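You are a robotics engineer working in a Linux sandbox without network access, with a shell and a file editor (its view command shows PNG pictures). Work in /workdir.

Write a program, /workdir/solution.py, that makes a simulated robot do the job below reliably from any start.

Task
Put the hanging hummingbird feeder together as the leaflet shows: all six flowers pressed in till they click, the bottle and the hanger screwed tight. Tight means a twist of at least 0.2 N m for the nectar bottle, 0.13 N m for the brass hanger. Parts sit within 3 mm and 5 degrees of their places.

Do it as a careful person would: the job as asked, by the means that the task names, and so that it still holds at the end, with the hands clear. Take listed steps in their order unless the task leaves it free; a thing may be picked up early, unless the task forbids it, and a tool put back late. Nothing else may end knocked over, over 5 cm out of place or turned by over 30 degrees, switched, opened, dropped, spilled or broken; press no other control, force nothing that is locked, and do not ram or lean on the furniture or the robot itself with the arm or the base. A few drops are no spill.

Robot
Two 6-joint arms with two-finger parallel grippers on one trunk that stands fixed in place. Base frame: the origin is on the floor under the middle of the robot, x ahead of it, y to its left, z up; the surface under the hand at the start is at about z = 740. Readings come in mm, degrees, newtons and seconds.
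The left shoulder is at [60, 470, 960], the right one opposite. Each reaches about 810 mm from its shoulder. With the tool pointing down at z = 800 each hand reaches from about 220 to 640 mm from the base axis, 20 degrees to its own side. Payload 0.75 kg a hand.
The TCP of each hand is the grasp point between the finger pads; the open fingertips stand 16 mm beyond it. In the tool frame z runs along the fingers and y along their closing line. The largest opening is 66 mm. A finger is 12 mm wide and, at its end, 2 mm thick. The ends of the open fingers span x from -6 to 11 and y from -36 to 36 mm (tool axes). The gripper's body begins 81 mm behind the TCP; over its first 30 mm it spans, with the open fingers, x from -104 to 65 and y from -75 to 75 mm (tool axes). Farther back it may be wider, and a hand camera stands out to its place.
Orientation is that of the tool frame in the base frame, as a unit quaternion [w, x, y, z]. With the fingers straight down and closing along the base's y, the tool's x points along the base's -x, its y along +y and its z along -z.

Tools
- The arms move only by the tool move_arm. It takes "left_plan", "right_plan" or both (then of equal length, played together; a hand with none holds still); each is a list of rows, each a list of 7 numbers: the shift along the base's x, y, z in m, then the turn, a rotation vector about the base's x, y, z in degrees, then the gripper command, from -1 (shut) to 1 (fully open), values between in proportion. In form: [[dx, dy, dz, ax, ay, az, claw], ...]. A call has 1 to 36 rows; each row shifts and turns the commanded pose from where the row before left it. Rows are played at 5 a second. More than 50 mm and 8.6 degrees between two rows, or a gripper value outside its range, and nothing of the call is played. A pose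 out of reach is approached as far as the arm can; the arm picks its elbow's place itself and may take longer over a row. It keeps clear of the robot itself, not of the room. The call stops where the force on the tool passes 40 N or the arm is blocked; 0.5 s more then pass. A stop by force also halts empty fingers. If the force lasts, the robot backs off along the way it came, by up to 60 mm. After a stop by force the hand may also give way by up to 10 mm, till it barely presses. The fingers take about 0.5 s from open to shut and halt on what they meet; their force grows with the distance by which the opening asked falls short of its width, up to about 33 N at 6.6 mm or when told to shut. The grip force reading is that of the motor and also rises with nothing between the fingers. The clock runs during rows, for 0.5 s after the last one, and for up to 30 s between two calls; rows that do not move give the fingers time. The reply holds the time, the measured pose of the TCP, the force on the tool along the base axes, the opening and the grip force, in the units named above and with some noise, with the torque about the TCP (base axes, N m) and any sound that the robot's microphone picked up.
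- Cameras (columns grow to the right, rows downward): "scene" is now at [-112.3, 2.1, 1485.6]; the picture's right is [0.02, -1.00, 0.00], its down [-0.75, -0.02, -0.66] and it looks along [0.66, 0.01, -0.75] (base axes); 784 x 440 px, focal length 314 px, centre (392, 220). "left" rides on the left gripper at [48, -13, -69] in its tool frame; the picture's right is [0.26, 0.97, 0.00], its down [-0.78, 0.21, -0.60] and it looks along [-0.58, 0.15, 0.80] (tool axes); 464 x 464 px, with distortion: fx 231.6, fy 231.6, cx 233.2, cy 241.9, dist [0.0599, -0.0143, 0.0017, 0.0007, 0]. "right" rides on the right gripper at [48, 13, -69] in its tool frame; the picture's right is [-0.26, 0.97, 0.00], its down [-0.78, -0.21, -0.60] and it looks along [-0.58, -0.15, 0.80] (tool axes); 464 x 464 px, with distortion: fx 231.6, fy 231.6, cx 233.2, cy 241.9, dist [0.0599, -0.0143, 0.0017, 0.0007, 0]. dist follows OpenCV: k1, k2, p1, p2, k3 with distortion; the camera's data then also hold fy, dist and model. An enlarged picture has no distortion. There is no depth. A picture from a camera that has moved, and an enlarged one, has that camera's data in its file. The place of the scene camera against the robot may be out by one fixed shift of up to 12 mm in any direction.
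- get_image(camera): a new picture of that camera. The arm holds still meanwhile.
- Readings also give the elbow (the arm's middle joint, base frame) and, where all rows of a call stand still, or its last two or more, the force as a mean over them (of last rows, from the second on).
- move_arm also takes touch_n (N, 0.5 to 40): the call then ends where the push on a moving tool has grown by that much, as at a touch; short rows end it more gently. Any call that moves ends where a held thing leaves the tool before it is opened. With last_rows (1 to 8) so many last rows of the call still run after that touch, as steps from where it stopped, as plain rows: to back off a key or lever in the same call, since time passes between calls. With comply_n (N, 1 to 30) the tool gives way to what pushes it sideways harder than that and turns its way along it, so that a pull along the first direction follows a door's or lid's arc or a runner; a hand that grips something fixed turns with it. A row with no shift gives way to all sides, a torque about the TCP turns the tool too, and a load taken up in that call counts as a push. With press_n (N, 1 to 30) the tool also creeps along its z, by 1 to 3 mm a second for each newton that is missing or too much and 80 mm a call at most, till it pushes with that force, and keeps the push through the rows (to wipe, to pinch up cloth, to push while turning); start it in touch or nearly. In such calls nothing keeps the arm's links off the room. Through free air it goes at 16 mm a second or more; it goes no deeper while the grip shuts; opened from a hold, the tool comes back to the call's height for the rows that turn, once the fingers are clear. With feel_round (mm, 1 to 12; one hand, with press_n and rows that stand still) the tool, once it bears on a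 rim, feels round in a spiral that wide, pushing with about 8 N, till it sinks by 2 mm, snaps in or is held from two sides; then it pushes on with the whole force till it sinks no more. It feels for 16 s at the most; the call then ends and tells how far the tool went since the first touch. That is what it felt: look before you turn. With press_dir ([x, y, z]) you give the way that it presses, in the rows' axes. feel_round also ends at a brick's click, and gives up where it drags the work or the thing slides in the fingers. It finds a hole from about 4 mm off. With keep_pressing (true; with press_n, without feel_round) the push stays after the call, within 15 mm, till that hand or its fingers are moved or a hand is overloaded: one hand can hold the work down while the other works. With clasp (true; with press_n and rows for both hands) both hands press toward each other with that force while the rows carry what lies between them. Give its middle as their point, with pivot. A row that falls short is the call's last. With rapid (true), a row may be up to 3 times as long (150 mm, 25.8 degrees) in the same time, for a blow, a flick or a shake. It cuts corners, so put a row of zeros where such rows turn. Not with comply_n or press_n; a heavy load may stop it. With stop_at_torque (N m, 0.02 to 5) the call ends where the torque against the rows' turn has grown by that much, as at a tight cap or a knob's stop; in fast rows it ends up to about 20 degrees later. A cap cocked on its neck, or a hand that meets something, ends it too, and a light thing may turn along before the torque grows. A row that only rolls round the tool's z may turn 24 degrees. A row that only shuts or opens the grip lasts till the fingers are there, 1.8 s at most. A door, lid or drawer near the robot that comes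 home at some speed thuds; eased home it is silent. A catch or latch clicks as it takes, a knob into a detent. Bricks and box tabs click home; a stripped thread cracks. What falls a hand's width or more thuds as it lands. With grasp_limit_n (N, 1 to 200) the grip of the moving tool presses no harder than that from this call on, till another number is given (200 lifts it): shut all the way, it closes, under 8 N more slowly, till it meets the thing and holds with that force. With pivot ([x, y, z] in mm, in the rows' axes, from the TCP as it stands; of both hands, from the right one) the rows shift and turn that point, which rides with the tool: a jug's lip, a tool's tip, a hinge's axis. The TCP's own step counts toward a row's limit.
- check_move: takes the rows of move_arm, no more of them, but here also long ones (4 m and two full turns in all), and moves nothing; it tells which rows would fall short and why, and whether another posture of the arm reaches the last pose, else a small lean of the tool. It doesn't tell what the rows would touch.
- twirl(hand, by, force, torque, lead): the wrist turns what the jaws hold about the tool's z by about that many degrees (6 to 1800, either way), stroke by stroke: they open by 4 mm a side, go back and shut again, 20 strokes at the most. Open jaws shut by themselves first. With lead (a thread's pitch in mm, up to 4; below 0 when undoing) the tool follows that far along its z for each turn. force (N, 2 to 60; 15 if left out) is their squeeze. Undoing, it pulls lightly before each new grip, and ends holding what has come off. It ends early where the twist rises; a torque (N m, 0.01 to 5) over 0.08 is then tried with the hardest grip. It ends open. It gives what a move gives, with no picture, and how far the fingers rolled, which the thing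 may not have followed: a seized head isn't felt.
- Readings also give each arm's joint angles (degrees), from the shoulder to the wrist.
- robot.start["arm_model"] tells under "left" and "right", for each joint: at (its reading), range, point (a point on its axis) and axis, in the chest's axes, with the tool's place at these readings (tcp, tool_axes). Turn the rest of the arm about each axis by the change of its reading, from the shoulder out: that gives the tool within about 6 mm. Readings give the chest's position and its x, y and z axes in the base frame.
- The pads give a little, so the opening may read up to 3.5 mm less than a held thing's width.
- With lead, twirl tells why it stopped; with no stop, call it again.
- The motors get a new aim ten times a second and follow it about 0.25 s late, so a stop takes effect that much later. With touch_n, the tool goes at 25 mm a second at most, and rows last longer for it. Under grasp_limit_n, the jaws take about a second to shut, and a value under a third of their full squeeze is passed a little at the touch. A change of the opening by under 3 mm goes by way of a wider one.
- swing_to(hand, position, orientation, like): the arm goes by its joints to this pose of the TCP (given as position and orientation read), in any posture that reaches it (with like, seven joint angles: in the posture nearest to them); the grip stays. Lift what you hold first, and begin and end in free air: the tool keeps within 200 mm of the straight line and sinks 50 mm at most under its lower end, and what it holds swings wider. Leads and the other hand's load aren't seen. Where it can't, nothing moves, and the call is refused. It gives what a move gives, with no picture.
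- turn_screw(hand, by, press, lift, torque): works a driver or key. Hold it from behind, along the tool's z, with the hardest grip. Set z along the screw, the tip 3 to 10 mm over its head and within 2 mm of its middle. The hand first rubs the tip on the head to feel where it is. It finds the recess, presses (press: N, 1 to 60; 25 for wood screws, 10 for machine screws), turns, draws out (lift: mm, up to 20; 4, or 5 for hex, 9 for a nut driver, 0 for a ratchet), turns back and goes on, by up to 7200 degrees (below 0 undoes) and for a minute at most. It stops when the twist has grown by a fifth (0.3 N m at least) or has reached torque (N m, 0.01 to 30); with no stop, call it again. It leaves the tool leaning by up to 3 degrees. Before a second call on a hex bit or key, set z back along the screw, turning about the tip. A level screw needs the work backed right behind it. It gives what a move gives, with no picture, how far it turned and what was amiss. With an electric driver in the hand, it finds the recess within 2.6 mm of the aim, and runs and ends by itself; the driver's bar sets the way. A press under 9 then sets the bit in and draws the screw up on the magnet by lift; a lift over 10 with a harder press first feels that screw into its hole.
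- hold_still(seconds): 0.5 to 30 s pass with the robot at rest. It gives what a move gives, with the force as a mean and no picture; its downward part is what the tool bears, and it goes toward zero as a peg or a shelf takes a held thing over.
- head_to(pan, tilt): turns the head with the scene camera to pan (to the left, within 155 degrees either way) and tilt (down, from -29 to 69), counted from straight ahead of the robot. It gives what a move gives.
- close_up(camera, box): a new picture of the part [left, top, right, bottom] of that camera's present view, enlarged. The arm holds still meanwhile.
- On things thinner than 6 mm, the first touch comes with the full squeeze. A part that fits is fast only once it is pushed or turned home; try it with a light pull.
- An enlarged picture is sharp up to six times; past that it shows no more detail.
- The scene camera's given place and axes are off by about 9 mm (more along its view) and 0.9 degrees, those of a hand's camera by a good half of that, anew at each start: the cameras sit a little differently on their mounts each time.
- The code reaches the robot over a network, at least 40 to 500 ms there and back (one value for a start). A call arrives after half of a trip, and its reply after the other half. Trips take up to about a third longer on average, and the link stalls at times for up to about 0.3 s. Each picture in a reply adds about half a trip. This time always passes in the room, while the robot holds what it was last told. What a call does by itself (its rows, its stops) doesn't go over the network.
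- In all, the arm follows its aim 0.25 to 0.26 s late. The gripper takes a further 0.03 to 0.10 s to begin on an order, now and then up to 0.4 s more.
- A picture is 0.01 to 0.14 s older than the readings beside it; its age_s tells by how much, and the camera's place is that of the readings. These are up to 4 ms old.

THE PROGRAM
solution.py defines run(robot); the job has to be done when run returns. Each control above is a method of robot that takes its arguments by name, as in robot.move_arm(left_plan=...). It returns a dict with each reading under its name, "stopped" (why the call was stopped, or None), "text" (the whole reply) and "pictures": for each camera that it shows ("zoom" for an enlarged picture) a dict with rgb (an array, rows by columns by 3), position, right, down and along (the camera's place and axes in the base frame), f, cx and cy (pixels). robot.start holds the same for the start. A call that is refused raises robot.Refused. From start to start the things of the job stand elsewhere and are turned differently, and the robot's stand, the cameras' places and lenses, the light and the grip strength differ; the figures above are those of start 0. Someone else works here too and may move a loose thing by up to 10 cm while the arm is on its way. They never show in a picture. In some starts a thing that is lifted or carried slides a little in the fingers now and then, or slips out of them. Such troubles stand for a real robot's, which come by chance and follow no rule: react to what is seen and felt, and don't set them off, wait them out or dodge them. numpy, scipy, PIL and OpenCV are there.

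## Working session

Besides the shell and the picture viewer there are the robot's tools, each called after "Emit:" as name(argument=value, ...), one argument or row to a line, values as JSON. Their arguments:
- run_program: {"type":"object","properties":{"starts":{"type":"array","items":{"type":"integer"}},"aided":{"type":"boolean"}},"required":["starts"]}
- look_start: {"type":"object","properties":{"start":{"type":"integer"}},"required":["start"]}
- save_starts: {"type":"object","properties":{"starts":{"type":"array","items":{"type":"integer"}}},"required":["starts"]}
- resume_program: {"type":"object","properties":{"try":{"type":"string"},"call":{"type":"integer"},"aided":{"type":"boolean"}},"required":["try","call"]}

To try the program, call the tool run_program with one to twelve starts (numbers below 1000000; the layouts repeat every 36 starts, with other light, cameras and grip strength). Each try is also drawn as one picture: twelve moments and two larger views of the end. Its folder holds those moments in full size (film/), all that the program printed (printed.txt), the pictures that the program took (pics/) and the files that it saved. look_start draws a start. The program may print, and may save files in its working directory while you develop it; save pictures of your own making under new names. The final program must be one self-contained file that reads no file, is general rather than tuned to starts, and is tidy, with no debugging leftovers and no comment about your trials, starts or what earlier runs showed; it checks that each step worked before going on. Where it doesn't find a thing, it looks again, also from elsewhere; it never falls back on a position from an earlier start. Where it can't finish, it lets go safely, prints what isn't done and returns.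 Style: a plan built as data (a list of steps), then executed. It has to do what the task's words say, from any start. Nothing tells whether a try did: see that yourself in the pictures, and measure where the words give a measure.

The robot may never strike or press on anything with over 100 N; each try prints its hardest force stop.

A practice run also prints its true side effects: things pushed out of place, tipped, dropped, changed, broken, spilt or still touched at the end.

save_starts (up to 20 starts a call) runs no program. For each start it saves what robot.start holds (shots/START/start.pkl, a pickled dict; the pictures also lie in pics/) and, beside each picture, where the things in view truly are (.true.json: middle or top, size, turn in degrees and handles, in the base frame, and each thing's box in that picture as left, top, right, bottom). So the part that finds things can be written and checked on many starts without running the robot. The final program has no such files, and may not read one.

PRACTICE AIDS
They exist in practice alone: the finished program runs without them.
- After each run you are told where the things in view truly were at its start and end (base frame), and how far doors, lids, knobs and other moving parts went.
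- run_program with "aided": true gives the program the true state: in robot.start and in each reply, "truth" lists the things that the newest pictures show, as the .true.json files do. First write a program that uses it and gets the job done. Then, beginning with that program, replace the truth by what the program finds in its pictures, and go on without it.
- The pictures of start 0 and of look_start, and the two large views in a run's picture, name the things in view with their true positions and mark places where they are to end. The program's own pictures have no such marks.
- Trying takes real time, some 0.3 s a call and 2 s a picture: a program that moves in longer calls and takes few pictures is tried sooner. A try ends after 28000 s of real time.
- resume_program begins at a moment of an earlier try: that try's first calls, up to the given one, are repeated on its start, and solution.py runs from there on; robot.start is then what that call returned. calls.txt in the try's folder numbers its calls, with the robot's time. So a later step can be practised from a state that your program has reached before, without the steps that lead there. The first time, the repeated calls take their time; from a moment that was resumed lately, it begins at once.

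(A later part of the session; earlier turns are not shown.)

```bash
cd /workdir && cat src/h_plan.py
```

```text
# ------------------------------------------------------------------ planning

class Trouble(Exception):
    """A step did not go as it should; it may be tried again after a new look."""


@functools.cache
def gripper_points(opening):
    """Points on the skin of the hand in the tool frame, and the berth that each should be given."""
    fingers = [(x, side * (opening / 2 + y), 16 - back)
               for back in (0, 4, 8, 12, 17, 23, 30, 38, 47, 57, 68, 80) for side in (-1, 1)
               for x in np.linspace(max(-2.2 - 0.36 * back, -28), min(7.6 + 0.21 * back, 28), 4)
               for y in np.linspace(0, min(2.3 + 0.42 * back, 36), 3)]
    camera = [(x, y, z) for x, z in ((38, -76), (47, -69), (56, -63), (65, -75), (65, -95)) for y in range(-28, 29, 14)]
    rail = grid(np.linspace(-38, 38, 5), np.linspace(-75, 75, 11), (-81, -115)).reshape(-1, 3)
    bracket = grid(np.linspace(-104, -50, 4), np.linspace(-36, 36, 5), (-81, -115, -150)).reshape(-1, 3)
    wrist = grid((-45, 0, 45), (-45, 0, 45), (-150, -185, -220)).reshape(-1, 3)
    points = np.r_[fingers, camera, rail, bracket, wrist]
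    return points, np.clip((-points[:, 2] - 20) / 10, 0, 5)


def grasp_frame(kind, spin, slant, side=1):
    """The tool in a part's frame, the fingers slanted against its axis."""
    radius, height = kind.grip
    height -= kind.sag * abs(np.sin(np.radians(slant)))
    bite = kind.bite + 3 * abs(np.sin(np.radians(slant)))
    tip = FINGERTIP * (not kind.screwed, 1, 1)
    return pose(axes=about_z(spin)) @ pose((0, side * radius, height), about_y(180 - slant)) @ pose(UP * bite - tip)


class Grasp(NamedTuple):
    cost: float
    arm: Arm
    frame: np.ndarray
    spin: float
    slant: float
    side: int
    opening: float
    sunk: float = 0.0  # how far the fingertips have to go into a hole


class Goal(NamedTuple):
    """Where a part is to go at any turn about its axis, the slant allowed, and a cost of the tool's pose."""
    frame: np.ndarray
    slant: float
    liking: Callable = lambda arm, tool: 0.0

    def frames(self, height=4.0):
        return [self.frame @ pose(UP * height, about_z(angle)) for angle in range(0, 360, 15)]


class Move(NamedTuple):
    """A grasp of a part, and where it is to be set down unless it can go straight to its goal."""
    cost: float
    part: Part = None
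    grasp: Grasp = None
    stop: np.ndarray = None


NO_MOVE = Move(np.inf)


class Planner:
    """Chooses grasps, places and paths that are in reach and clear of everything known."""

    TILTS = (0, 12, -12, 24, -24, 34, -34, 39, -39, 44, -44, 49, -49, 54, 60, 70, 80, 90)

    def __init__(self, world):
        self.world, self.site, self.fitter, self.ignored = world, None, None, None

    # clearance

    def obstacles(self, but=None):
        return [(part.shape, inv(part.frame())) for part in self.world.parts
                if part is not but and part is not self.ignored and not isinstance(part.root(), Arm)]

    def gaps(self, points, berth, obstacles):
        """The least distance of these points from each thing nearby."""
        gaps = [(points[:, 2] - berth).min() - TABLE, (self.world.wall_distance(points) - berth).min()]
        low = points[:, 2] - berth < TABLE + 125
        if low.any():
            gaps += [(slab.distance(points[low]) - berth[low]).min() for slab in [ROBOT_DECK, *self.world.slabs]]
        for shape, into in obstacles:
            local = apply(into, points)
            near = ((local - shape.middle) ** 2).sum(1) < (shape.extent + berth + 30) ** 2
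            if near.any():
                gaps.append((shape.distance(local[near]) - berth[near]).min())
        return np.array(gaps)

    def arm_gaps(self, arm, tool, opening, obstacles):
        points, berth = gripper_points(round(opening))
        shoulder, elbow, wrist = arm.kinematics.links(arm.kinematics.joints(tool))
        links = np.r_[np.linspace(shoulder, elbow, 8)[4:], np.linspace(elbow, wrist, 8)[1:]]
        return self.gaps(np.r_[apply(tool, points), links], np.r_[berth, [38] * len(links)], obstacles)

    def strain(self, arm, tool, kind):
        """The cost of a posture; infinite out of reach. The shoulder lifts a heavy part only with the wrist near."""
        slack = min(arm.slack(tool), arm.slack(shifted(tool, 25 * UP)) + 2)
        if slack < 0.5:
            return np.inf
        slant = angle_between(tool[:3, 2], -UP)
        q = arm.kinematics.joints(tool)
        shoulder, _, wrist = arm.kinematics.links(q)
        stretch = kind.heavy * max(0.0, norm((wrist - shoulder)[:2]) - 480)
        return max(0.0, 20 - slack) + 15 * max(0.0, 6 - slack) + 0.3 * slant + 0.02 * abs(q[5]) + 0.8 * stretch

    def crowding(self, arm, tool, opening, obstacles):
        """The cost of the things close to a pose of the hand; infinite if it would touch."""
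        gaps = self.arm_gaps(arm, tool, opening, obstacles)
        return np.inf if gaps.min() < 0.3 else 0.5 * (np.clip(7 - gaps, 0, 7) ** 2).sum()

    # grasps

    def grasps(self, part):
        """The best way to take a part where it lies, for each arm and slant."""
        kind, frame, obstacles = part.kind, part.frame(), self.obstacles()
        up, tilt, solid = frame[2, :3], tilt_of(frame), not kind.grip[0]
        if 15 < tilt < 165:
            spins = [(heading(-way * up) + roll, way * tilt) for way in (1, -1) for roll in (0, 14, -14, 28, -28)]
        else:
            spins = [(spin, 0 if tilt < 90 else 180) for spin in np.arange(0, 360, 12)]
        hull = apply(frame, part.shape.hull)
        rim, grasps = float(self.world.floor(part.middle()[None], 14)[0]), []
        in_hole = any((hole.aside(hull) < 3).all() for hole in self.world.holes)
        for arm, lean, side in itertools.product(self.world.arms.values(), self.TILTS, (1,) if solid else (1, -1)):
            options, best = [], {}
            raises = kind.bite * np.array([0, 0.8, 1.6])[:1 + solid * ((abs(lean) > 30) + (abs(lean) > 40))]
            for (spin, slope), higher in itertools.product(spins, raises):
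                slant = wrap(slope + lean)
                grasp = grasp_frame(kind, spin, slant, side)
                tip = apply(frame @ grasp, FINGER_EDGE[:3] * (1, 0, 1))[:, 2].min()
                lack = max(higher, hull[:, 2].min() + 2.5 - tip) * solid
                grasp, sunk = shifted(grasp, up * lack), max(0.0, rim + 1 - tip - lack) * in_hole
                options.append((self.strain(arm, frame @ grasp, kind) + 3 * lack + 5 * sunk, spin, slant, grasp, sunk))
            options.sort(key=lambda option: option[0])
            for (strain, spin, slant, grasp, sunk), gap in itertools.product(options, (6, 3.5)):
                cost, opening = strain + 3 * (6 - gap), min(WIDE_OPEN, kind.width + 2 * gap)
                limit, tool = best[slant].cost if slant in best else np.inf, shifted(frame @ grasp, UP * sunk)
                if cost < limit and (cost := cost + self.crowding(arm, tool, opening, obstacles)) < limit:
                    best[slant] = Grasp(cost, arm, grasp, spin, slant, side, opening, sunk)
            grasps += best.values()
        return sorted(grasps, key=lambda grasp: grasp.cost)

    def placing(self, part, arm, grasp, frames, liking=lambda arm, tool: 0.0, limit=np.inf):
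        """The cheapest of these poses of a held part, as (cost, pose); grasp is the tool in its frame."""
        obstacles, best = self.obstacles(part), (np.inf, None)
        options = [(self.strain(arm, frame @ grasp, part.kind) + liking(arm, frame @ grasp), frame) for frame in frames]
        for strain, frame in sorted(options, key=lambda option: option[0]):
            if strain < limit:
                cost = strain + self.crowding(arm, frame @ grasp, min(WIDE_OPEN, part.kind.width + 8), obstacles)
                if cost < limit:
                    best, limit = (cost, frame), cost
        return best

    def direct(self, part, grasps, goal):
        """The best grasp that serves both to pick the part and to bring it to its goal."""
        best = NO_MOVE
        for grasp in grasps:
            cost = grasp.cost + 0.5 * abs(grasp.slant)
            if abs(grasp.slant) <= goal.slant and cost < best.cost:
                cost += self.placing(part, grasp.arm, grasp.frame, goal.frames(), goal.liking)[0]
                best = Move(cost, part, grasp) if cost < best.cost else best
        return best

    # places on the table

    def room_at(self, spots, part, radius, ignore=()):
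        """How much room is left round a circle at each of these spots."""
        room = np.full(len(spots), np.inf)
        for slab in self.world.slabs:
            rise = slab.top[2, 3] - spots[:, 2]
            span = radius if rise.max() > 10 else min(radius, part.shape.radius + 14)
            room = np.minimum(room, np.where(rise > 1, slab.aside(spots) - span + 6, np.inf))
        for other in self.world.parts:
            if other is not part and other not in ignore and not isinstance(other.root(), Arm):
                reach = other.shape.radius if tilt_of(other.frame()) < 15 else other.shape.extent
                room = np.minimum(room, norm(spots[:, :2] - other.middle()[:2], axis=1) - reach - radius)
        return room

    def free_spots(self, part, radius, ignore=()):
        """Level places with that much room, each with the room that is left over."""
        spots, foot = MAP[::4, ::4].reshape(-1, 3).copy(), part.shape.radius + 8
        spots[:, 2] = self.world.floor(spots)
        level = (self.world.floor(spots, foot) == self.world.floor(spots, -foot)) & (spots[:, 2] < TABLE + 10)
        room = np.minimum(self.room_at(spots, part, radius, ignore), self.world.room[::4, ::4].ravel() - radius)
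        return spots[level & (room > 0)], room[level & (room > 0)]

    def can_be_stood(self, part, frame):
        """Whether the fitting hand could come at a part that lies like this from the side of its top."""
        tool = shifted(frame @ grasp_frame(part.kind, heading(frame[2, :3]), 50 - tilt_of(frame)), 20 * UP)
        return (self.strain(self.fitter, tool, part.kind) < 30
                and self.arm_gaps(self.fitter, tool, WIDE_OPEN, self.obstacles(part)).min() > 8)

    def relay(self, part, grasps, away=None):
        """A move to a place where the fitting hand can take the part: upright, or else lying so that it can be stood."""
        spots, room = self.free_spots(part, part.shape.radius + 14)
        reach = norm(spots[:, :2] - self.fitter.kinematics.shoulder[:2], axis=1)
        costs = (np.clip(reach - 490, 0, None) * 0.3 + np.clip(reach - 560, 0, None) + np.clip(270 - reach, 0, None)
                 + 0.4 * np.clip(45 - room, 0, None) + 0.02 * norm(spots - part.middle(), axis=1))
        keep_off = 125 + part.shape.radius + 60 * (part.shape.height > 100)
        for place in [self.site] + [away] * (away is not None):
            costs += 5 * np.clip(keep_off - norm(spots[:, :2] - place[:2], axis=1), 0, None)
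        best, tilt = NO_MOVE, tilt_of(part.frame())
        leans = [(lean, 2 * lean) for lean in (0, 12, 24) if lean <= part.kind.rights]
        leans += [(90, 150)] * (tilt > 150) + [(tilt, 100 + tilt)] * (tilt > 30)
        for (lean, extra), grasp in itertools.product(leans, grasps):
            lean *= np.sign(grasp.slant)
            slope = abs(grasp.slant - lean)
            if slope > (50 if part.shape.height < 100 else 90):
                continue
            span = norm(spots[:, :2] - grasp.arm.kinematics.shoulder[:2], axis=1)
            within = np.flatnonzero(span < 580 + 200 * np.sin(np.radians(slope)))
            for index in within[np.argsort(costs[within])][:48:4]:
                cost = grasp.cost + extra + costs[index]
                if cost + 0.3 * slope < best.cost:
                    rest = self.world.lowered(part.shape, pose(spots[index], about_y(lean) @ about_z(-grasp.spin)))
                    frames = [pose(rest[:3, 3], about_z(yaw) @ rest[:3, :3]) for yaw in range(0, 360, 15)]
                    if abs(lean) > 30:
                        frames = [frame for frame in frames[::2] if self.can_be_stood(part, frame)]
                    more, frame = self.placing(part, grasp.arm, grasp.frame, frames, limit=best.cost - cost)
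                    best = Move(cost + more, part, grasp, frame) if more < np.inf else best
        return best

    def move_toward(self, part, goal):
        """The next move that brings a part to its goal or nearer to it."""
        grasps = self.grasps(part)
        move = self.direct(part, grasps, goal)
        upright = self.placing(part, self.fitter, grasp_frame(part.kind, 0, 0), goal.frames(), goal.liking)[0]
        if move.cost > upright + 70:
            relay = self.relay(part, grasps)
            if relay.cost + upright + 70 < move.cost:
                before, after = (norm(at[:2, 3] - self.fitter.kinematics.shoulder[:2]) for at in (part.frame(), relay.stop))
                return relay if after < max(575, before - 40) or tilt_of(part.frame()) > 15 else move
        return move

    def unblock(self, part, goal):
        """A move of the loose part that stands in the way of this one."""
        others = [other for other in self.world.parts if other is not part and not other.fitted]
        for other in sorted(others, key=lambda other: norm(other.middle() - part.middle()) - 2 * other.shape.extent):
            self.ignored = other
            freed = self.move_toward(part, goal).part
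            self.ignored = None
            if freed and (move := self.relay(other, self.grasps(other), part.middle())).part:
                return move
        return NO_MOVE

    def in_the_way(self, part, sites):
        """Whether a small part would be under the ring at these sites, or too near it to be taken."""
        hull = apply(part.frame(), part.shape.hull[::5])
        return norm(sites[:, None, :2] - hull[:, :2], axis=2).min(1) < 97 + 30 * (tilt_of(part.frame()) > 60)

    def choose_site(self, basin):
        """The place for the feeder, with room for the ring, and the hand that will fit the parts."""
        small = [part for part in self.world.parts if part.shape.radius < 30]
        spots, room = self.free_spots(basin, 100, small)
        here = basin.frame()[None, :3, 3]
        spots, room = np.r_[here, spots], np.r_[self.room_at(here, basin, 94, small), room]
        costs = 0.3 * np.clip(30 - room, 0, None) + 0.1 * norm(spots - here, axis=1)
        costs[0] += -25 + 40 * max(0.0, -room[0]) + 200 * (tilt_of(basin.frame()) > 3)
        for part in small:
            costs += 60 * self.in_the_way(part, spots)
        costs += np.clip(170 - self.world.wall_distance(spots), 0, None)
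        options = []
        for arm in self.world.arms.values():
            reach = norm(spots[:, :2] - arm.kinematics.shoulder[:2], axis=1)
            total = costs + np.clip(reach - 490, 0, None) * 0.6 + np.clip(reach - 535, 0, None) * 5
            total += np.clip(260 - reach, 0, None) + 0.4 * sum(
                max(0.0, norm((part.middle() - arm.kinematics.shoulder)[:2]) - 700)
                for part in self.world.parts if part.shape.radius > 60)
            options.append((total.min(), arm, spots[total.argmin()]))
        _, self.fitter, self.site = min(options, key=lambda option: option[0])

    # views and paths

    def viewpoint(self, part, used):
        """An arm and a pose of its tool from which a part shows from the side, along none of the used lines of sight."""
        middle, axis, obstacles, best = part.middle(), part.frame()[:3, 2], self.obstacles(part), (np.inf, None, None)
        for arm, bearing, distance in itertools.product(self.world.arms.values(), range(0, 360, 20), (270, 350)):
            sight, axes = about_z(bearing) @ (0.85, 0, -0.53), pointing_down(bearing)
            tool = pose(middle - distance * sight - axes @ arm.camera()[:3, 3], axes)
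            cost = self.strain(arm, tool, part.kind) + 60 * abs(sight @ axis) + 0.1 * distance
            cost += 0.04 * norm((tool - arm.tool())[:3, 3]) + 80 * sum(sight @ other > 0.75 for other in used)
            if cost < best[0] and self.arm_gaps(arm, tool, WIDE_OPEN, obstacles).min() > 20:
                ray = middle - np.outer(np.arange(24, distance, 10), sight)
                cost += 10 * max(0.0, -self.gaps(ray, np.full(len(ray), 13), obstacles).min())
                best = (cost, arm, tool) if cost < best[0] else best
        return best[1:]

    def route(self, arm, goal, berth=22.0, elbow=36.0):
        """Joint readings for a way up, across and down to a pose, no higher than need be, the elbow well bent."""
        start, obstacles = arm.tool(), self.obstacles()
        cargo = [apply(inv(start) @ part.frame(), part.shape.hull) for part in self.world.parts if part.root() is arm]
        best = (-np.inf, None)
        for first, last in sorted(itertools.product(range(0, 281, 35), repeat=2), key=sum):
            ends = [shifted(start, UP * first), shifted(goal, UP * last)]
            if any(rise and end[2, 3] > 1130 for rise, end in zip((first, last), ends)):
                continue
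            up = arm.line(start, ends[0], 25, elbow=elbow) if first else [arm.q]
            over = arm.kinematics.limited(arm.joints(ends[1]), elbow)
            across, least = arm.arc(up[-1], over), np.inf
            for q in across[:-1]:
                tool = arm.tool(q)
                gaps = [self.arm_gaps(arm, tool, max(arm.opening, arm.claw), obstacles)]
                gaps += [self.gaps(apply(tool, hull), np.zeros(len(hull)), obstacles) for hull in cargo]
                least = min(least, np.concatenate(gaps).min())
                if least <= best[0]:
                    break
            if least > best[0]:
                best = (least + 1, up + across + (arm.line(ends[1], goal, 25, elbow=elbow) if last else []))
            if least > berth:
                break
        return best[1]
```

```bash
cd /workdir && cat tv.sh; cat lk.py; cat exp/trace.py; W=170 ./tv.sh 041_44 236 300
```

```text
#!/bin/bash
# tv.sh RUN a b [all]: trace between calls a and b
awk -v a=$2 -v b=$3 '{ if (match($0,/[#@][0-9]+/)) n=substr($0,RSTART+1,RLENGTH-1)+0; if (n>=a && n<=b) print }' /workdir/runs/${1/_/_start}/trace.txt | { if [ -z "$4" ]; then grep -v 'move_ [lr] rows [0-9]*  tcp.*open [0-9.]* $'; else cat; fi; } | sed -e "s/'press_n'/p/; s/'feel_round'/feel/; s/move_ //; s/stopped: //; s/ cpu [0-9]*//; s/\.0,/,/g; s/\.0\]/]/g; s/^ *//; s/  */ /g" | cut -c1-${W:-170}
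import sys,cv2,glob,numpy as np
# lk.py RUN:n,n,.. ...  -> tmp/m.png ; a trailing z crops the middle
ims=[]
for a in sys.argv[1:]:
    r,ns=a.split(':'); r=r.replace('_','_start')
    for n in ns.split(','):
        z=n.endswith('z'); n=int(n.rstrip('z'))
        f=min(glob.glob(f'runs/{r}/look*.jpg'),key=lambda f:abs(int(f[-8:-4])-n)); im=cv2.imread(f); h,w=im.shape[:2]
        if z: im=im[110:330,135:355].copy(); cv2.putText(im,f[-8:-4],(2,12),0,.4,(255,255,255),1)
        ims.append(cv2.resize(im,(400,400),interpolation=cv2.INTER_AREA if not z else cv2.INTER_CUBIC) if w<500 else cv2.resize(im[60:800,300:1800],(800,400),interpolation=cv2.INTER_AREA))
rows=[[]]
for im in ims:
    if sum(i.shape[1] for i in rows[-1])+im.shape[1]>1600: rows.append([])
    rows[-1].append(im)
W=max(sum(i.shape[1] for i in r) for r in rows)
cv2.imwrite('tmp/m.png',np.vstack([np.pad(np.hstack(r),((0,0),(0,W-sum(i.shape[1] for i in r)),(0,0))) for r in rows]))
import io, copy, gzip, pickle, time, sys, traceback, os, json
class Rec:
    def __init__(s,robot):
        s.robot=robot; s.start=robot.start; s.Refused=robot.Refused; s.log=[('start',{},dict(robot.start))]; s.truth=[]; s.base=0
    def __getattr__(s,n):
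        if n.startswith('__'): raise AttributeError(n)
        def f(**k):
            r=getattr(s.robot,n)(**k); s.log.append((n,k,{x:y for x,y in r.items() if x!='pictures'}))
            t=r.get('truth')
            if t: s.truth=t['things'] if isinstance(t,dict) else t
            return r
        return f
    def __getstate__(s): return {}
    def __setstate__(s,d): pass
OUT=open('trace.txt','w')
def say(*a): print(*a,file=OUT,flush=True)
def r1(a,n=1): return str(np.round(a,n).tolist()).replace(', ',',')
def truth_miss(R,p):
    T=[t for t in R.truth if p.name in t['name'].split()]
    if not T: return ''
    t=min(T,key=lambda t:norm(p.middle()-t['centre']))
    return f"{r1(p.middle()-t['centre'])} tilt {tilt_of(p.frame()):.1f}/{t['tilt']}"
SHOTS=[]
def overlay_(v,items):
    im=np.clip(v.rgb,0,255).astype(np.uint8)[:,:,::-1].copy()
    for sh,fr in items:
        if apply(fr,sh.middle)[2]<20: continue
        P,n,s=v.outline(sh,fr,[i for i in items if i[1] is not fr])
        for u in v.project(apply(fr,P)): cv2.circle(im,tuple(np.round(u*16).astype(int)),10,(255,0,0),-1,cv2.LINE_AA,4)
    return im
def ncall(R): return R.base+len(R.log)-1
def install(R):
    obs=World.observe
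    def observe(W,view,*a,**k):
        n=ncall(R); before=io.BytesIO(); Pk(before).dump(W)
        r=obs(W,view,*a,**k)
        if view.camera!='scene' and any(x is not None and not x and p.name!='basin' and norm(p.middle()-W.arms[view.camera].tool()[:3,3])<p.shape.extent+45 for p,x in r.items()):
            v=copy.copy(view); v.rgb=np.round(view.rgb/W.gains[view.camera]).astype(np.uint8)
            with gzip.open(f'snap{n}.gz','wb',3) as f: f.write(before.getvalue()); Pk(f).dump(v)
        say(f'  look#{n} {view.camera[0]}',' '.join((p.name[:3].upper() if x else p.name[:3])+('*' if isinstance(p.carrier,Arm) else '') for p,x in r.items() if x is not None))
        near=[p for p,x in r.items() if x is not None and (view.camera=='scene' or norm(p.middle()-W.arms[view.camera].tool()[:3,3])<p.shape.extent+75)]
        if R.truth and near: say('      ',' | '.join(f'{p.name[:3]} {truth_miss(R,p)}' for p in near[:4]))
        im=overlay_(view,W.things(view)); cv2.putText(im,str(n),(4,18),0,.6,(255,255,255),2); cv2.imwrite(f'look{n:04d}.jpg',im,[1,80])
        return r
    World.observe=observe
    rec=World.reconsider
    def reconsider(W,view,p):
        t0=tilt_of(p.frame()); cand=W.candidates; Q=[]
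        def c(*a):
            for x in cand(*a): Q.append(f"{a[2]}:{x[0]*x[2].support**2:.2f}"); yield x
        W.candidates=c; r=rec(W,view,p); del W.candidates
        say(f'  EXAM#{ncall(R)} {r} was {t0:.0f}',*Q,'->',truth_miss(R,p))
        im=overlay_(view,W.things(view)); cv2.putText(im,str(ncall(R)),(4,18),0,.6,(255,255,255),2); cv2.imwrite(f'look{ncall(R):04d}.jpg',im,[1,80])
        return r
    World.reconsider=reconsider
    read=Arm.read
    def rd(a,reply):
        read(a,reply)
        if len(R.log)>1:
            n,k,_=R.log[-1]; o={x:y for x,y in k.items() if not x.endswith('_plan') and x not in('press_dir','hand')}
            ex=extra(R)
            say(f"    #{ncall(R)} {n[:5]} {a.hand[0]} rows {len(k.get(a.hand+'_plan',[]))} {o or ''} tcp {r1(a.tool()[:3,3])} F {r1(a.force,0)} T {a.torque():.2f} open {a.opening} {ex or ''}")
    Arm.read=rd
    for cls in Worker.__subclasses__()+[Worker]:
      for name,f in list(vars(cls).items()):
        if callable(f) and not name.startswith('_') and name not in('named','look','approach','travel','bring','make_way','slide','park','held','grips','check','base','goal','seat','height','clicked','do','work','carry_out','lift','search','turned_along','clear_site','keep_site','fetch'):
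            def wrapf(f,name):
                def g(self,*a,**k):
                    say(f'{name}',*[x.name if isinstance(x,(Part,)) else f'{x.arm.hand} spin {x.spin:.0f} slant {x.slant:.0f} cost {x.cost:.0f}' if isinstance(x,Grasp) else x.hand if isinstance(x,Arm) else x.part if isinstance(x,Step) and len(a)==1 else '' for x in a],f'@{ncall(R)} cpu {time.process_time():.0f}')
                    try: return f(self,*a,**k)
                    except Trouble as e:
                        if not hasattr(e,'said'): say(f'= TROUBLE @{ncall(R)} in {name}:',e.args[0][:150]); e.said=1
                        raise
                return g
            if not isinstance(vars(cls)[name],(staticmethod,classmethod)): setattr(cls,name,wrapf(f,name))
class Pk(pickle.Pickler):
    def persistent_id(s,o):
        if isinstance(o,Rec): return 'robot'
        for n,k in KINDS.items():
            if o is k: return 'kind:'+n
            if o is k.shape: return 'shape:'+n
        if isinstance(o,type) and o.__name__ in globals() and globals()[o.__name__] is o and o.__module__==Arm.__module__: return 'class:'+o.__name__
def checkpoint(R,obj,tag=''):
    with open(f'state{ncall(R)}.pkl','wb') as f: Pk(f).dump(obj)
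    say('CHECKPOINT',ncall(R),tag)
def restore(R,path):
    class U(pickle.Unpickler):
        def persistent_load(s,i):
            if i=='robot': return R
            a,b=i.split(':'); return KINDS[b] if a=='kind' else KINDS[b].shape if a=='shape' else globals()[b]
    R.base=int(path.split('state')[-1][:-4]); return U(open(path,'rb')).load()
def finish(R): pickle.dump(dict(log=R.log),open('log.pkl','wb'))

def tr(R,*names):
    return ' | '.join(f"{t['name'].split()[-1][:3]} {r1(t['centre'],0)} y{t['yaw']:.0f} t{t['tilt']}" for t in R.truth if any(n in t['name'].split() for n in names))
def extra(R): return ' '.join(l for l in R.log[-1][2]['text'].split('\n') if not l.startswith(('left_','right_','left j','right j','chest','head','time','truth','stops so'))).replace('; the commanded pose is now the measured one','').replace('the left tool went since the first touch','went').replace(' (left hand)','')[:300]

def extra(R): return ' '.join(l for l in R.log[-1][2]['text'].split('\n') if not l.startswith(('left_','right_','left j','right j','chest','head','time','truth','stops so'))).replace('; the commanded pose is now the measured one','').replace('tool went since the first touch','went').replace(' (left hand)','').replace(' (right hand)','')[:170]
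look#241 r moa FLO FLO*
flo [-4,-2.1,1.1] tilt 0.2/0
set_down flower @241
look#243 r RIN HAN FLO*
rin [-0.7,-2.9,0.4] tilt 0.1/0 | flo [0.3,-0.8,-0.6] tilt 2.5/2
release flower @245
look#248 r RIN HAN FLO
rin [-0.6,-2.7,0.4] tilt 0.1/0 | flo [-0.7,-1.6,0] tilt 0.1/0
examine flower @248
look#250 r RIN cov HAN FLO FLO FLO FLO
EXAM#251 True was 0 0:0.48 47:0.04 47:0.04 180:0.03 90:0.08 90:0.08 -> [-0.8,-2,-0.1] tilt 0.2/0
pick flower left spin 24 slant 0 cost 1 @251
look#254 l RIN BOT COV MOA HAN FLO FLO FLO
rin [-0.4,-2.8,0.4] tilt 0.1/0 | flo [-0.2,-2.1,-0.1] tilt 0.2/0
look#256 l RIN BOT MOA HAN flo FLO flo
rin [-0.2,-2.9,0.4] tilt 0.1/0 | flo [2.8,-59.2,-2.1] tilt 0.2/90
= TROUBLE @256 in pick: the flower is not where it was
recover @256
let_go @256
allow_for_drop flower @260
survey @260
look#269 s RIN BOT bas COV MOA HAN FLO FLO FLO FLO FLO flo
rin [0.1,-2.9,0.4] tilt 0.1/0 | bot [-3.2,-4.5,-0.4] tilt 0.7/0 | bas [1,-3.3,-0] tilt 0.1/0 | cov [0.2,-3.2,0.2] tilt 0.1/0
click_in flower @269
examine flower @269
look#272 l RIN COV FLO FLO FLO FLO
rin [-0,-2.9,0.4] tilt 0.1/0 | cov [0.4,-3.3,0.2] tilt 0.2/0 | flo [-0.4,-2.4,-0.1] tilt 0.2/0 | flo [0.3,-2.8,-0.3] tilt 0.2/0
EXAM#273 None was 94 0:0.01 47:0.06 47:0.04 180:0.02 90:0.01 90:0.00 -> [0.6,-1.8,-2.8] tilt 45.7/90
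= TROUBLE @273 in examine: the flower is not where it was
recover @273
let_go @273
allow_for_drop flower @277
survey @277
look#287 s RIN BOT bas COV MOA HAN FLO FLO FLO FLO FLO flo
rin [-0,-3,0.4] tilt 0.1/0 | bot [-3.4,-4.4,-0.5] tilt 0.8/0 | bas [0.9,-3.4,0] tilt 0.1/0 | cov [0.2,-3.2,0.2] tilt 0.2/0
click_in flower @287
examine flower @287
look#290 l RIN COV FLO FLO FLO FLO
rin [-0.1,-3,0.4] tilt 0.1/0 | cov [0.3,-3.3,0.3] tilt 0.2/0 | flo [-0.5,-2.5,-0] tilt 0.2/0 | flo [0.3,-2.8,-0.2] tilt 0.2/0
EXAM#291 None was 90 0:0.03 47:0.05 47:0.04 180:0.02 90:0.00 90:0.00 -> [0.5,-1.7,0.5] tilt 90.3/90
= TROUBLE @291 in examine: the flower is not where it was
recover @291
let_go @291
allow_for_drop flower @295
survey @295
```

```bash
cd /workdir && python3 lk.py 041_44:254,256,272,273,290,291 041_44:287
```

```text
(no output)
```

View /workdir/tmp/m.png

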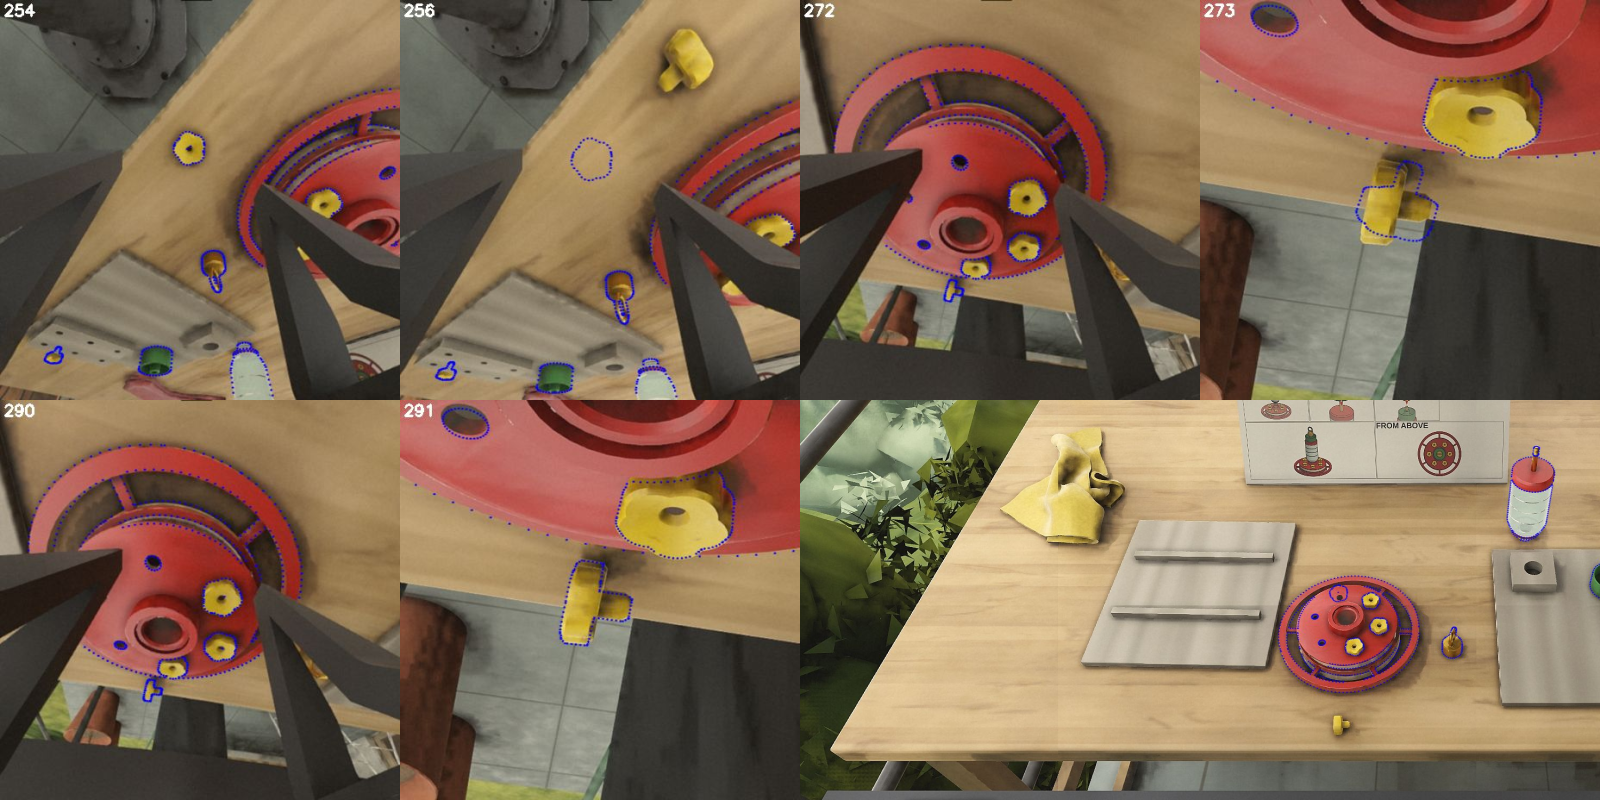

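```bash
cd /workdir && W=190 ./tv.sh 041_52 318 375; echo ------; W=190 ./tv.sh 041_53 378 415
```

```text
look#319 r RIN FLO
flo [-1.6,-0.1,0.5] tilt 0.1/0
look#325 r FLO*
flo [-1.4,0.5,0.3] tilt 0.5/0
set_down flower @325
#326 r rows 21 tcp [333.2,-31.8,803.1] F [3,4,-1] T 0.01 open 0.0 stopped in row 14: the held thing left the tool
= TROUBLE @326 in set_down: the right arm was stopped in row 14 (right hand): the held thing left the tool; the commanded pose is now the measured one
recover @326
let_go @326
put_away flower @327
allow_for_drop flower @330
survey @330
look#339 s RIN BOT bas COV MOA HAN FLO FLO FLO FLO FLO flo
rin [-1.8,1.1,0.3] tilt 0.1/0 | bot [-2.3,1.3,-0.9] tilt 0.6/0 | bas [-1.1,1,-0] tilt 0.1/0 | cov [-1.8,0.5,0.3] tilt 0.1/0
click_in flower @339
examine flower @339
look#341 r RIN BOT HAN FLO
EXAM#342 None was 1 0:0.12 47:0.01 47:0.02 180:0.04 90:0.01 90:0.00 -> [-1.7,0.4,1] tilt 1.2/0
= TROUBLE @342 in examine: the flower is not where it was
recover @342
let_go @342
allow_for_drop flower @346
survey @346
look#355 s RIN BOT bas COV MOA HAN FLO FLO FLO FLO FLO flo
rin [-1.9,1,0.3] tilt 0.1/0 | bot [-2.5,1.2,-0.9] tilt 0.7/0 | bas [-1.2,0.9,-0] tilt 0.1/0 | cov [-2,0.5,0.3] tilt 0.1/0
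click_in flower @355
examine flower @355
look#357 r RIN BOT HAN flo
EXAM#358 None was 58 0:0.11 47:0.01 47:0.01 180:0.05 90:0.00 90:0.01 -> [-0.4,-0.3,7.1] tilt 57.8/0
= TROUBLE @358 in examine: the flower is not where it was
recover @358
let_go @358
allow_for_drop flower @362
survey @362
look#371 s RIN BOT bas COV MOA HAN FLO FLO FLO FLO FLO flo
rin [-2,0.9,0.3] tilt 0.1/0 | bot [-2.7,1.1,-0.8] tilt 0.7/0 | bas [-1.4,0.8,-0] tilt 0.1/0 | cov [-2.1,0.4,0.3] tilt 0.1/0
click_in flower @371
examine flower @371
look#373 l MOA flo
EXAM#374 False was 46 0:0.61 47:0.27 47:0.21 180:0.33 90:0.04 90:0.06 -> [-0.9,2,1.3] tilt 0.3/0
------
#379 l rows 5 tcp [532.7,226.6,799.9] F [2,-0,14] T 0.01 open 0.0 heard: snap
clicks @382
clicks @382
#383 l rows 4 {p: 1} tcp [536.4,223.1,811.8] F [4,-1,-1] T -0.02 open 0.0 
clicks @385
clicks @385
confirm flower left @385
look#386 l RIN COV FLO FLO FLO
rin [-0.1,5,0.5] tilt 0.0/0 | cov [0.7,4.2,0.5] tilt 0.1/0 | flo [0.4,5,-0.2] tilt 0.5/0
= flower ok 322-386 r43z776t0 r44z776t0 r44z776t0 r44z776t0 r44z776t0
CHECKPOINT 386 flower
click_in flower @386
examine flower @386
look#389 r FLO
EXAM#390 True was 90 0:0.01 47:0.02 47:0.01 180:0.01 90:0.27 90:0.34 -> [1.2,5.2,0] tilt 90.0/90
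= TROUBLE @390 in click_in: the flower is out of reach
recover @390
let_go @390
allow_for_drop flower @394
survey @394
look#403 s RIN BOT COV MOA HAN FLO FLO FLO FLO FLO flo
rin [0.4,5.4,0.5] tilt 0.0/0 | bot [0.6,4.4,-2.7] tilt 0.3/0 | cov [1.1,4.9,0.5] tilt 0.1/0 | moa [0.4,3.8,-0.2] tilt 0.3/0
click_in flower @403
examine flower @403
look#405 r HAN FLO
han [2.9,5.2,-0.5] tilt 0.1/0
EXAM#406 False was 0 0:0.05 47:0.06 47:0.06 180:0.06 90:0.31 90:0.03 -> [0.3,4.8,0.9] tilt 91.7/90
look#409 l RIN BOT COV FLO FLO FLO FLO
rin [0.6,5.3,0.5] tilt 0.0/0 | cov [1,4.7,0.6] tilt 0.1/0 | flo [0.2,5,-0.1] tilt 0.1/0
EXAM#410 False was 91 0:0.05 47:0.60 47:0.68 180:0.07 90:0.29 90:0.38 -> [-4.6,2.1,-3.1] tilt 48.5/90
look#413 r HAN flo
EXAM#414 False was 49 0:0.07 47:0.21 47:0.07 180:0.06 90:0.40 90:0.35 -> [-0.1,4,0.6] tilt 89.9/90
= TROUBLE @414 in click_in: the flower is out of reach
recover @414
let_go @414
```

```bash
cd /workdir && python3 lk.py 041_52:341,342,357,358 041_53:389,390,409,410 041_53:403 041_52:339; W=190 ./tv.sh 041_52 375 470 | grep -v '^rin\|recover\|let_go\|allow\|survey'
```

```text
look#377 r RIN BOT HAN FLO
EXAM#378 None was 0 0:0.11 47:0.01 47:0.03 180:0.06 90:0.01 90:0.00 -> [-1.6,1.2,0.9] tilt 0.2/0
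= TROUBLE @378 in examine: the flower is not where it was
look#391 s RIN BOT bas COV MOA HAN FLO FLO FLO FLO FLO flo
click_in flower @391
examine flower @391
look#393 l MOA flo
EXAM#394 False was 46 0:0.67 47:0.29 47:0.07 180:0.35 90:0.07 90:0.03 -> [-0.1,2.2,1.4] tilt 0.2/0
look#397 r RIN BOT MOA HAN FLO
EXAM#398 None was 0 0:0.10 47:0.01 47:0.01 180:0.06 90:0.00 90:0.00 -> [-0.7,1.8,1.2] tilt 0.3/0
= TROUBLE @398 in examine: the flower is not where it was
look#411 s RIN BOT bas COV MOA HAN FLO FLO FLO FLO FLO flo
click_in flower @411
examine flower @411
look#413 l MOA flo
EXAM#414 False was 46 0:0.55 47:0.41 47:0.30 180:0.28 90:0.07 90:0.02 -> [-0.9,2,1.4] tilt 0.2/0
look#417 r RIN BOT HAN flo
EXAM#418 None was 0 0:0.14 47:0.01 47:0.01 180:0.05 90:0.00 90:0.00 -> [-0.9,2,1.4] tilt 0.2/0
= TROUBLE @418 in examine: the flower is not where it was
look#431 s RIN BOT bas COV MOA HAN FLO FLO FLO FLO FLO flo
click_in flower @431
examine flower @431
look#433 l MOA flo
EXAM#434 False was 46 0:0.81 47:0.42 47:0.30 180:0.35 90:0.06 90:0.03 -> [-2,4.1,2.8] tilt 0.0/0
look#437 r RIN BOT HAN flo
EXAM#438 None was 0 0:0.10 47:0.01 47:0.01 180:0.04 90:0.00 90:0.00 -> [-2.1,4.1,2.8] tilt 0.0/0
= TROUBLE @438 in examine: the flower is not where it was
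look#451 s RIN BOT bas COV MOA HAN FLO FLO FLO FLO FLO flo
click_in flower @451
examine flower @451
look#453 l MOA flo
EXAM#454 False was 45 0:0.78 47:0.36 47:0.31 180:0.32 90:0.09 90:0.06 -> [-1.1,4.1,2.7] tilt 0.4/0
look#457 r RIN BOT MOA HAN flo
EXAM#458 None was 0 0:0.14 47:0.01 47:0.01 180:0.05 90:0.01 90:0.00 -> [-1.4,4.1,2.7] tilt 0.4/0
= TROUBLE @458 in examine: the flower is not where it was
= flower FAILED 310-458 r44z776t0 r45z776t0 r43z776t0 r43z776t0 r44z776t0
= left ['flower', 'flower', 'bottle', 'moat', 'hanger', 'flower']
```

View /workdir/tmp/m.png

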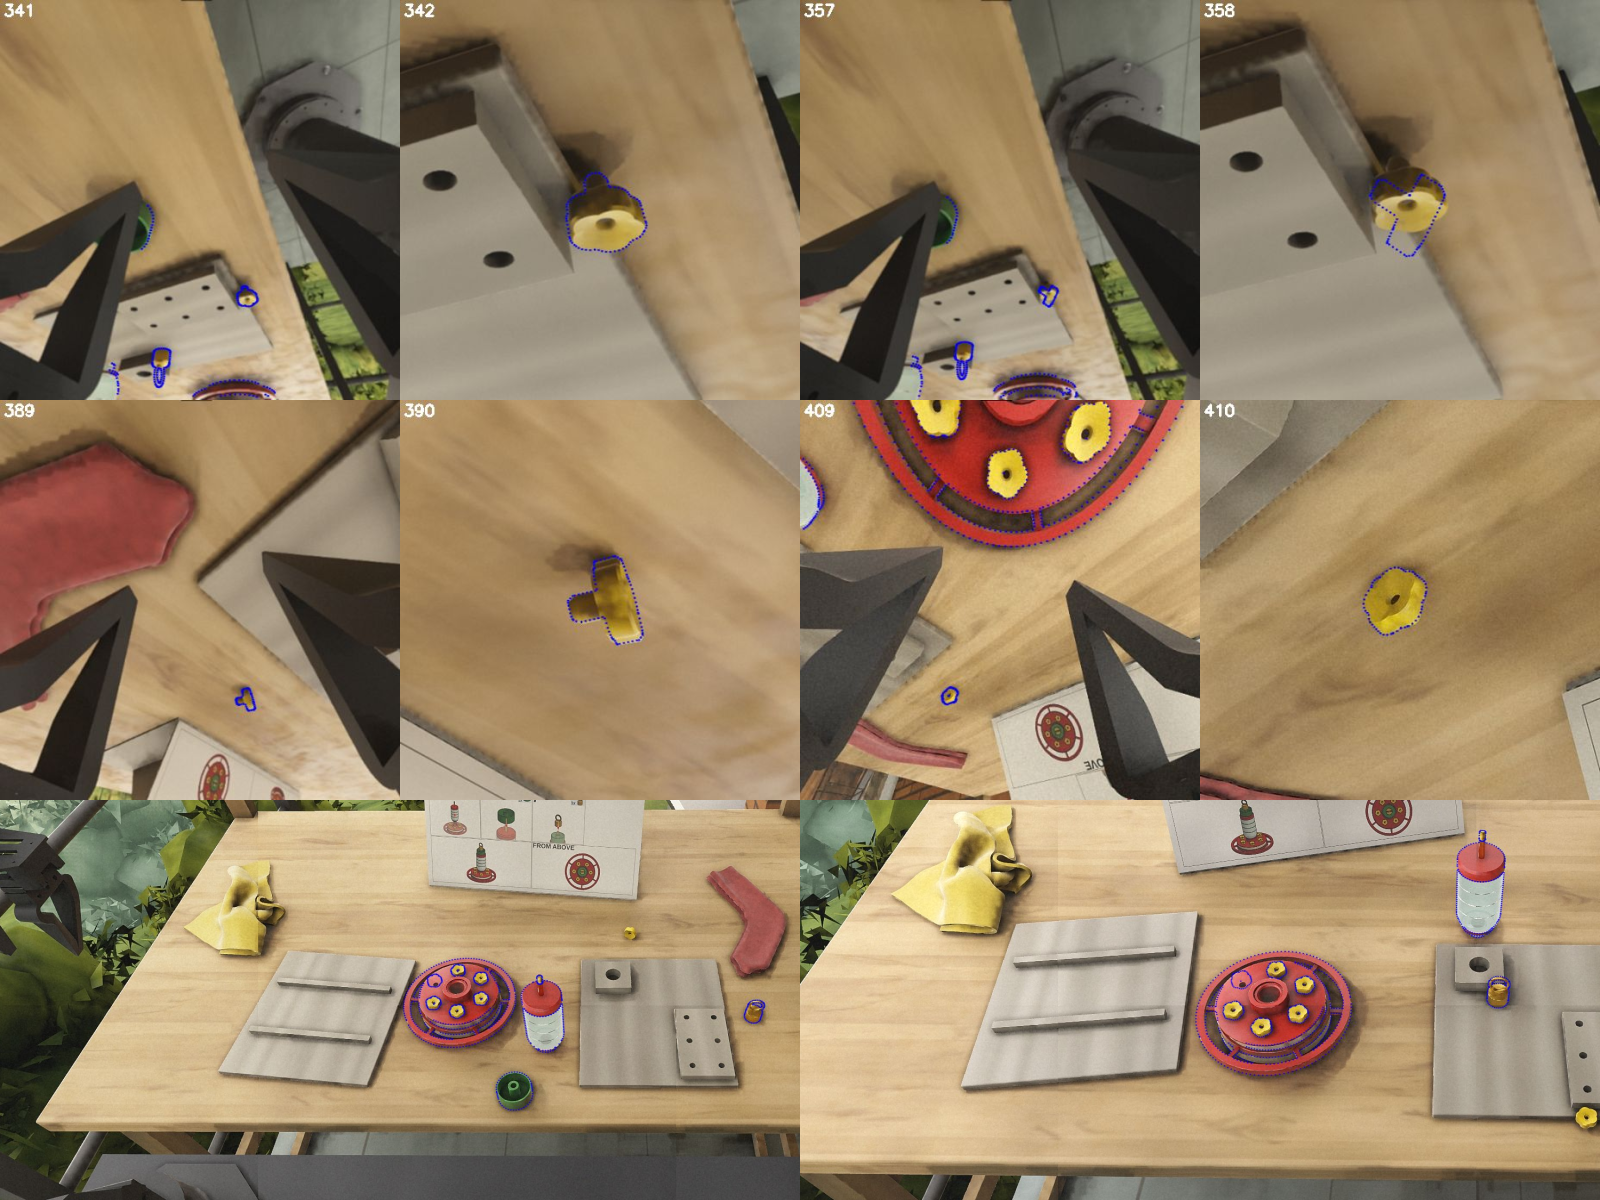

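```bash
cd /workdir && W=200 ./tv.sh 041_36 396 415 all; echo ------; W=200 ./tv.sh 041_39 545 600 | grep -v '^rin\|^bas'; echo -----; W=200 ./tv.sh 041_50 322 358
```

```text
#396 l rows 2 tcp [506.8,218.9,793.9] F [1,-0,0] T -0.02 open 32.2 
#397 l rows 5 tcp [503.7,219.2,820.1] F [-0,0,-3] T -0.02 open 32.2 
clicks @397
clicks @397
clicks @397
confirm flower left @397
look#398 l RIN FLO FLO FLO FLO FLO
rin [5.2,-2,0.2] tilt 0.1/0 | flo [5.6,-2.3,-0.6] tilt 0.6/0 | flo [5,-2.4,-0.4] tilt 0.2/0 | flo [5.6,-1.4,-0.3] tilt 0.2/0
= flower ok 346-398 r43z776t0 r45z776t0 r44z776t0 r43z776t0 r43z776t0 r45z776t0
CHECKPOINT 398 flower
press_home flower @398
clicks @398
clicks @398
clicks @398
clicks @398
clicks @398
clicks @398
clicks @398
= flower ok 398-398 r43z776t0 r45z776t0 r44z776t0 r43z776t0 r43z776t0 r45z776t0
CHECKPOINT 398 bottle
screw_on bottle @398
examine bottle @398
pick bottle right spin 36 slant 0 cost 7 @398
#399 l rows 29 tcp [273.9,535,1103.2] F [3,1,1] T -0.01 open 32.2 
#400 r rows 24 tcp [508.5,-126.8,920.8] F [-6,-4,-0] T 0.00 open 65.7 
look#401 r BOT HAN
bot [2.3,-3.6,-0.6] tilt 0.2/0
#402 r rows 4 tcp [511.8,-124.2,890.8] F [3,3,1] T -0.03 open 65.7 
#403 r rows 3 tcp [513.5,-124.7,892.8] F [0,-1,-2] T -0.00 open 65.7 
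look#404 r BOT MOA HAN
bot [2.6,-3.8,-0.6] tilt 0.2/0
#405 r rows 2 tcp [514.4,-124.9,895.2] F [-1,-2,-2] T -0.02 open 65.7 
#406 r rows 3 tcp [514.4,-122.8,886.3] F [7,6,0] T 0.01 open 65.7 
#407 r rows 3 tcp [513.1,-123.9,881.8] F [7,6,0] T -0.02 open 65.7 
#408 r rows 4 tcp [512,-125,866.9] F [2,1,2] T 0.02 open 65.7 
#409 r rows 3 tcp [513.4,-124,865.3] F [-7,-5,-0] T 0.02 open 65.7 
#410 r rows 2 tcp [513.6,-124,865.3] F [-1,0,4] T -0.03 open 57.0 
#411 r rows 5 tcp [516.7,-123.4,907.6] F [-3,-2,-3] T 0.04 open 57.0 
look#412 r BOT*
bot [2.3,-3.7,-0.8] tilt 0.8/0
set_down bottle @412
#413 r rows 14 tcp [314.8,47.8,884.4] F [3,6,1] T 0.04 open 0.0 stopped in row 14: the held thing left the tool
= TROUBLE @413 in set_down: the right arm was stopped in row 14 (right hand): the held thing left the tool; the commanded pose is now the measured one
recover @413
let_go @413
#414 l rows 2 tcp [271.7,534.9,1103] F [-0,-0,-1] T -0.01 open 66.0 heard: thud, thud
put_away bottle @414
#415 r rows 2 tcp [314.1,47.6,884.1] F [-4,-6,-2] T -0.01 open 12.1 
------
regrip hanger left @545
look#548 l RIN BOT han
bot [-7.4,7.4,0.2] tilt 0.0/0 | han [2.7,20.4,17.9] tilt 0.0/18
pick hanger left spin -120 slant 0 cost 0 @548
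look#551 l RIN BOT COV MOA han flo flo flo flo
bot [-6.8,7.5,0.2] tilt 0.0/0 | moa [-6.4,7.5,0.7] tilt 0.0/0 | han [-2.9,7.4,12.9] tilt 12.5/18
stroke hanger @556
#557 l rows 5 {p: 3} tcp [418.8,287.1,947.4] F [-8,3,8] T 0.18 open 24.7 
twist 3 0.18 rel 242/278
#558 l rows 4 {p: 7.5} tcp [418.8,286.9,947.4] F [-6,1,8] T 0.08 open 24.7 
#559 l rows 3 {p: 7.5} tcp [419.1,285.8,938.8] F [1,-0,0] T -0.05 open 0.0 stopped in row 3: the held thing left the tool
twist 8 -0.05 rel 242/279
= TROUBLE @559 in stroke: the left arm was stopped in row 3 (left hand): the held thing left the tool; the commanded pose is now the measured one
recover @559
let_go @559
allow_for_drop hanger @563
survey @563
look#572 s RIN BOT COV MOA HAN FLO FLO FLO FLO FLO
screw_on hanger @572
examine hanger @572
pick hanger left spin 132 slant -34 cost 23 @572
look#574 l RIN han
han [192.1,116.8,-180.2] tilt 0.0/46
= TROUBLE @574 in pick: the hanger is not where it was
recover @574
let_go @574
allow_for_drop hanger @578
survey @578
look#587 s RIN BOT COV MOA HAN FLO FLO FLO FLO FLO
screw_on hanger @587
examine hanger @587
pick hanger left spin 132 slant -34 cost 23 @587
look#589 l RIN han
han [191.5,116.8,-180.2] tilt 0.0/46
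= TROUBLE @589 in pick: the hanger is not where it was
recover @589
let_go @589
allow_for_drop hanger @593
survey @593
-----
look#324 r MOA HAN flo
EXAM#325 None was 0 -> [60.7,-20,-0.1] tilt 0.0/180
= TROUBLE @325 in examine: the flower is not where it was
recover @325
let_go @325
allow_for_drop flower @329
survey @329
look#338 s RIN BOT COV MOA HAN FLO FLO FLO FLO FLO flo
rin [7.6,3.1,0.5] tilt 0.0/0 | bot [6.8,2.3,-2.2] tilt 0.1/0 | cov [8.3,3.6,0.4] tilt 0.1/0 | moa [8.1,2.8,-0.1] tilt 0.1/0
click_in flower @338
examine flower @338
look#340 r MOA HAN flo
EXAM#341 False was 0 0:0.01 47:0.04 47:0.02 180:0.45 90:0.06 90:0.06 -> [7.4,0.7,-0] tilt 179.9/180
look#343 r FLO
EXAM#344 True was 180 0:0.01 47:0.09 47:0.04 180:0.56 90:0.11 90:0.09 -> [6.5,0.2,-0] tilt 179.7/180
pick flower right spin 204 slant -180 cost 17 @344
look#346 r MOA HAN FLO
flo [9.1,2.4,-0.1] tilt 179.7/180
look#348 r moa HAN FLO
flo [9.3,2.2,-0.1] tilt 179.7/180
#354 r rows 3 tcp [473.1,-254.9,763.1] F [-2,-0,3] T 0.00 open 33.9 stopped in row 3: the force on the tool passed its limit at 43 N (the readings are from after the stop)
= TROUBLE @354 in pick: the right arm was stopped in row 3 (right hand): the force on the tool passed its limit at 43 N (the readings are from after the stop); the c
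recover @354
let_go @354
allow_for_drop flower @358
survey @358
```

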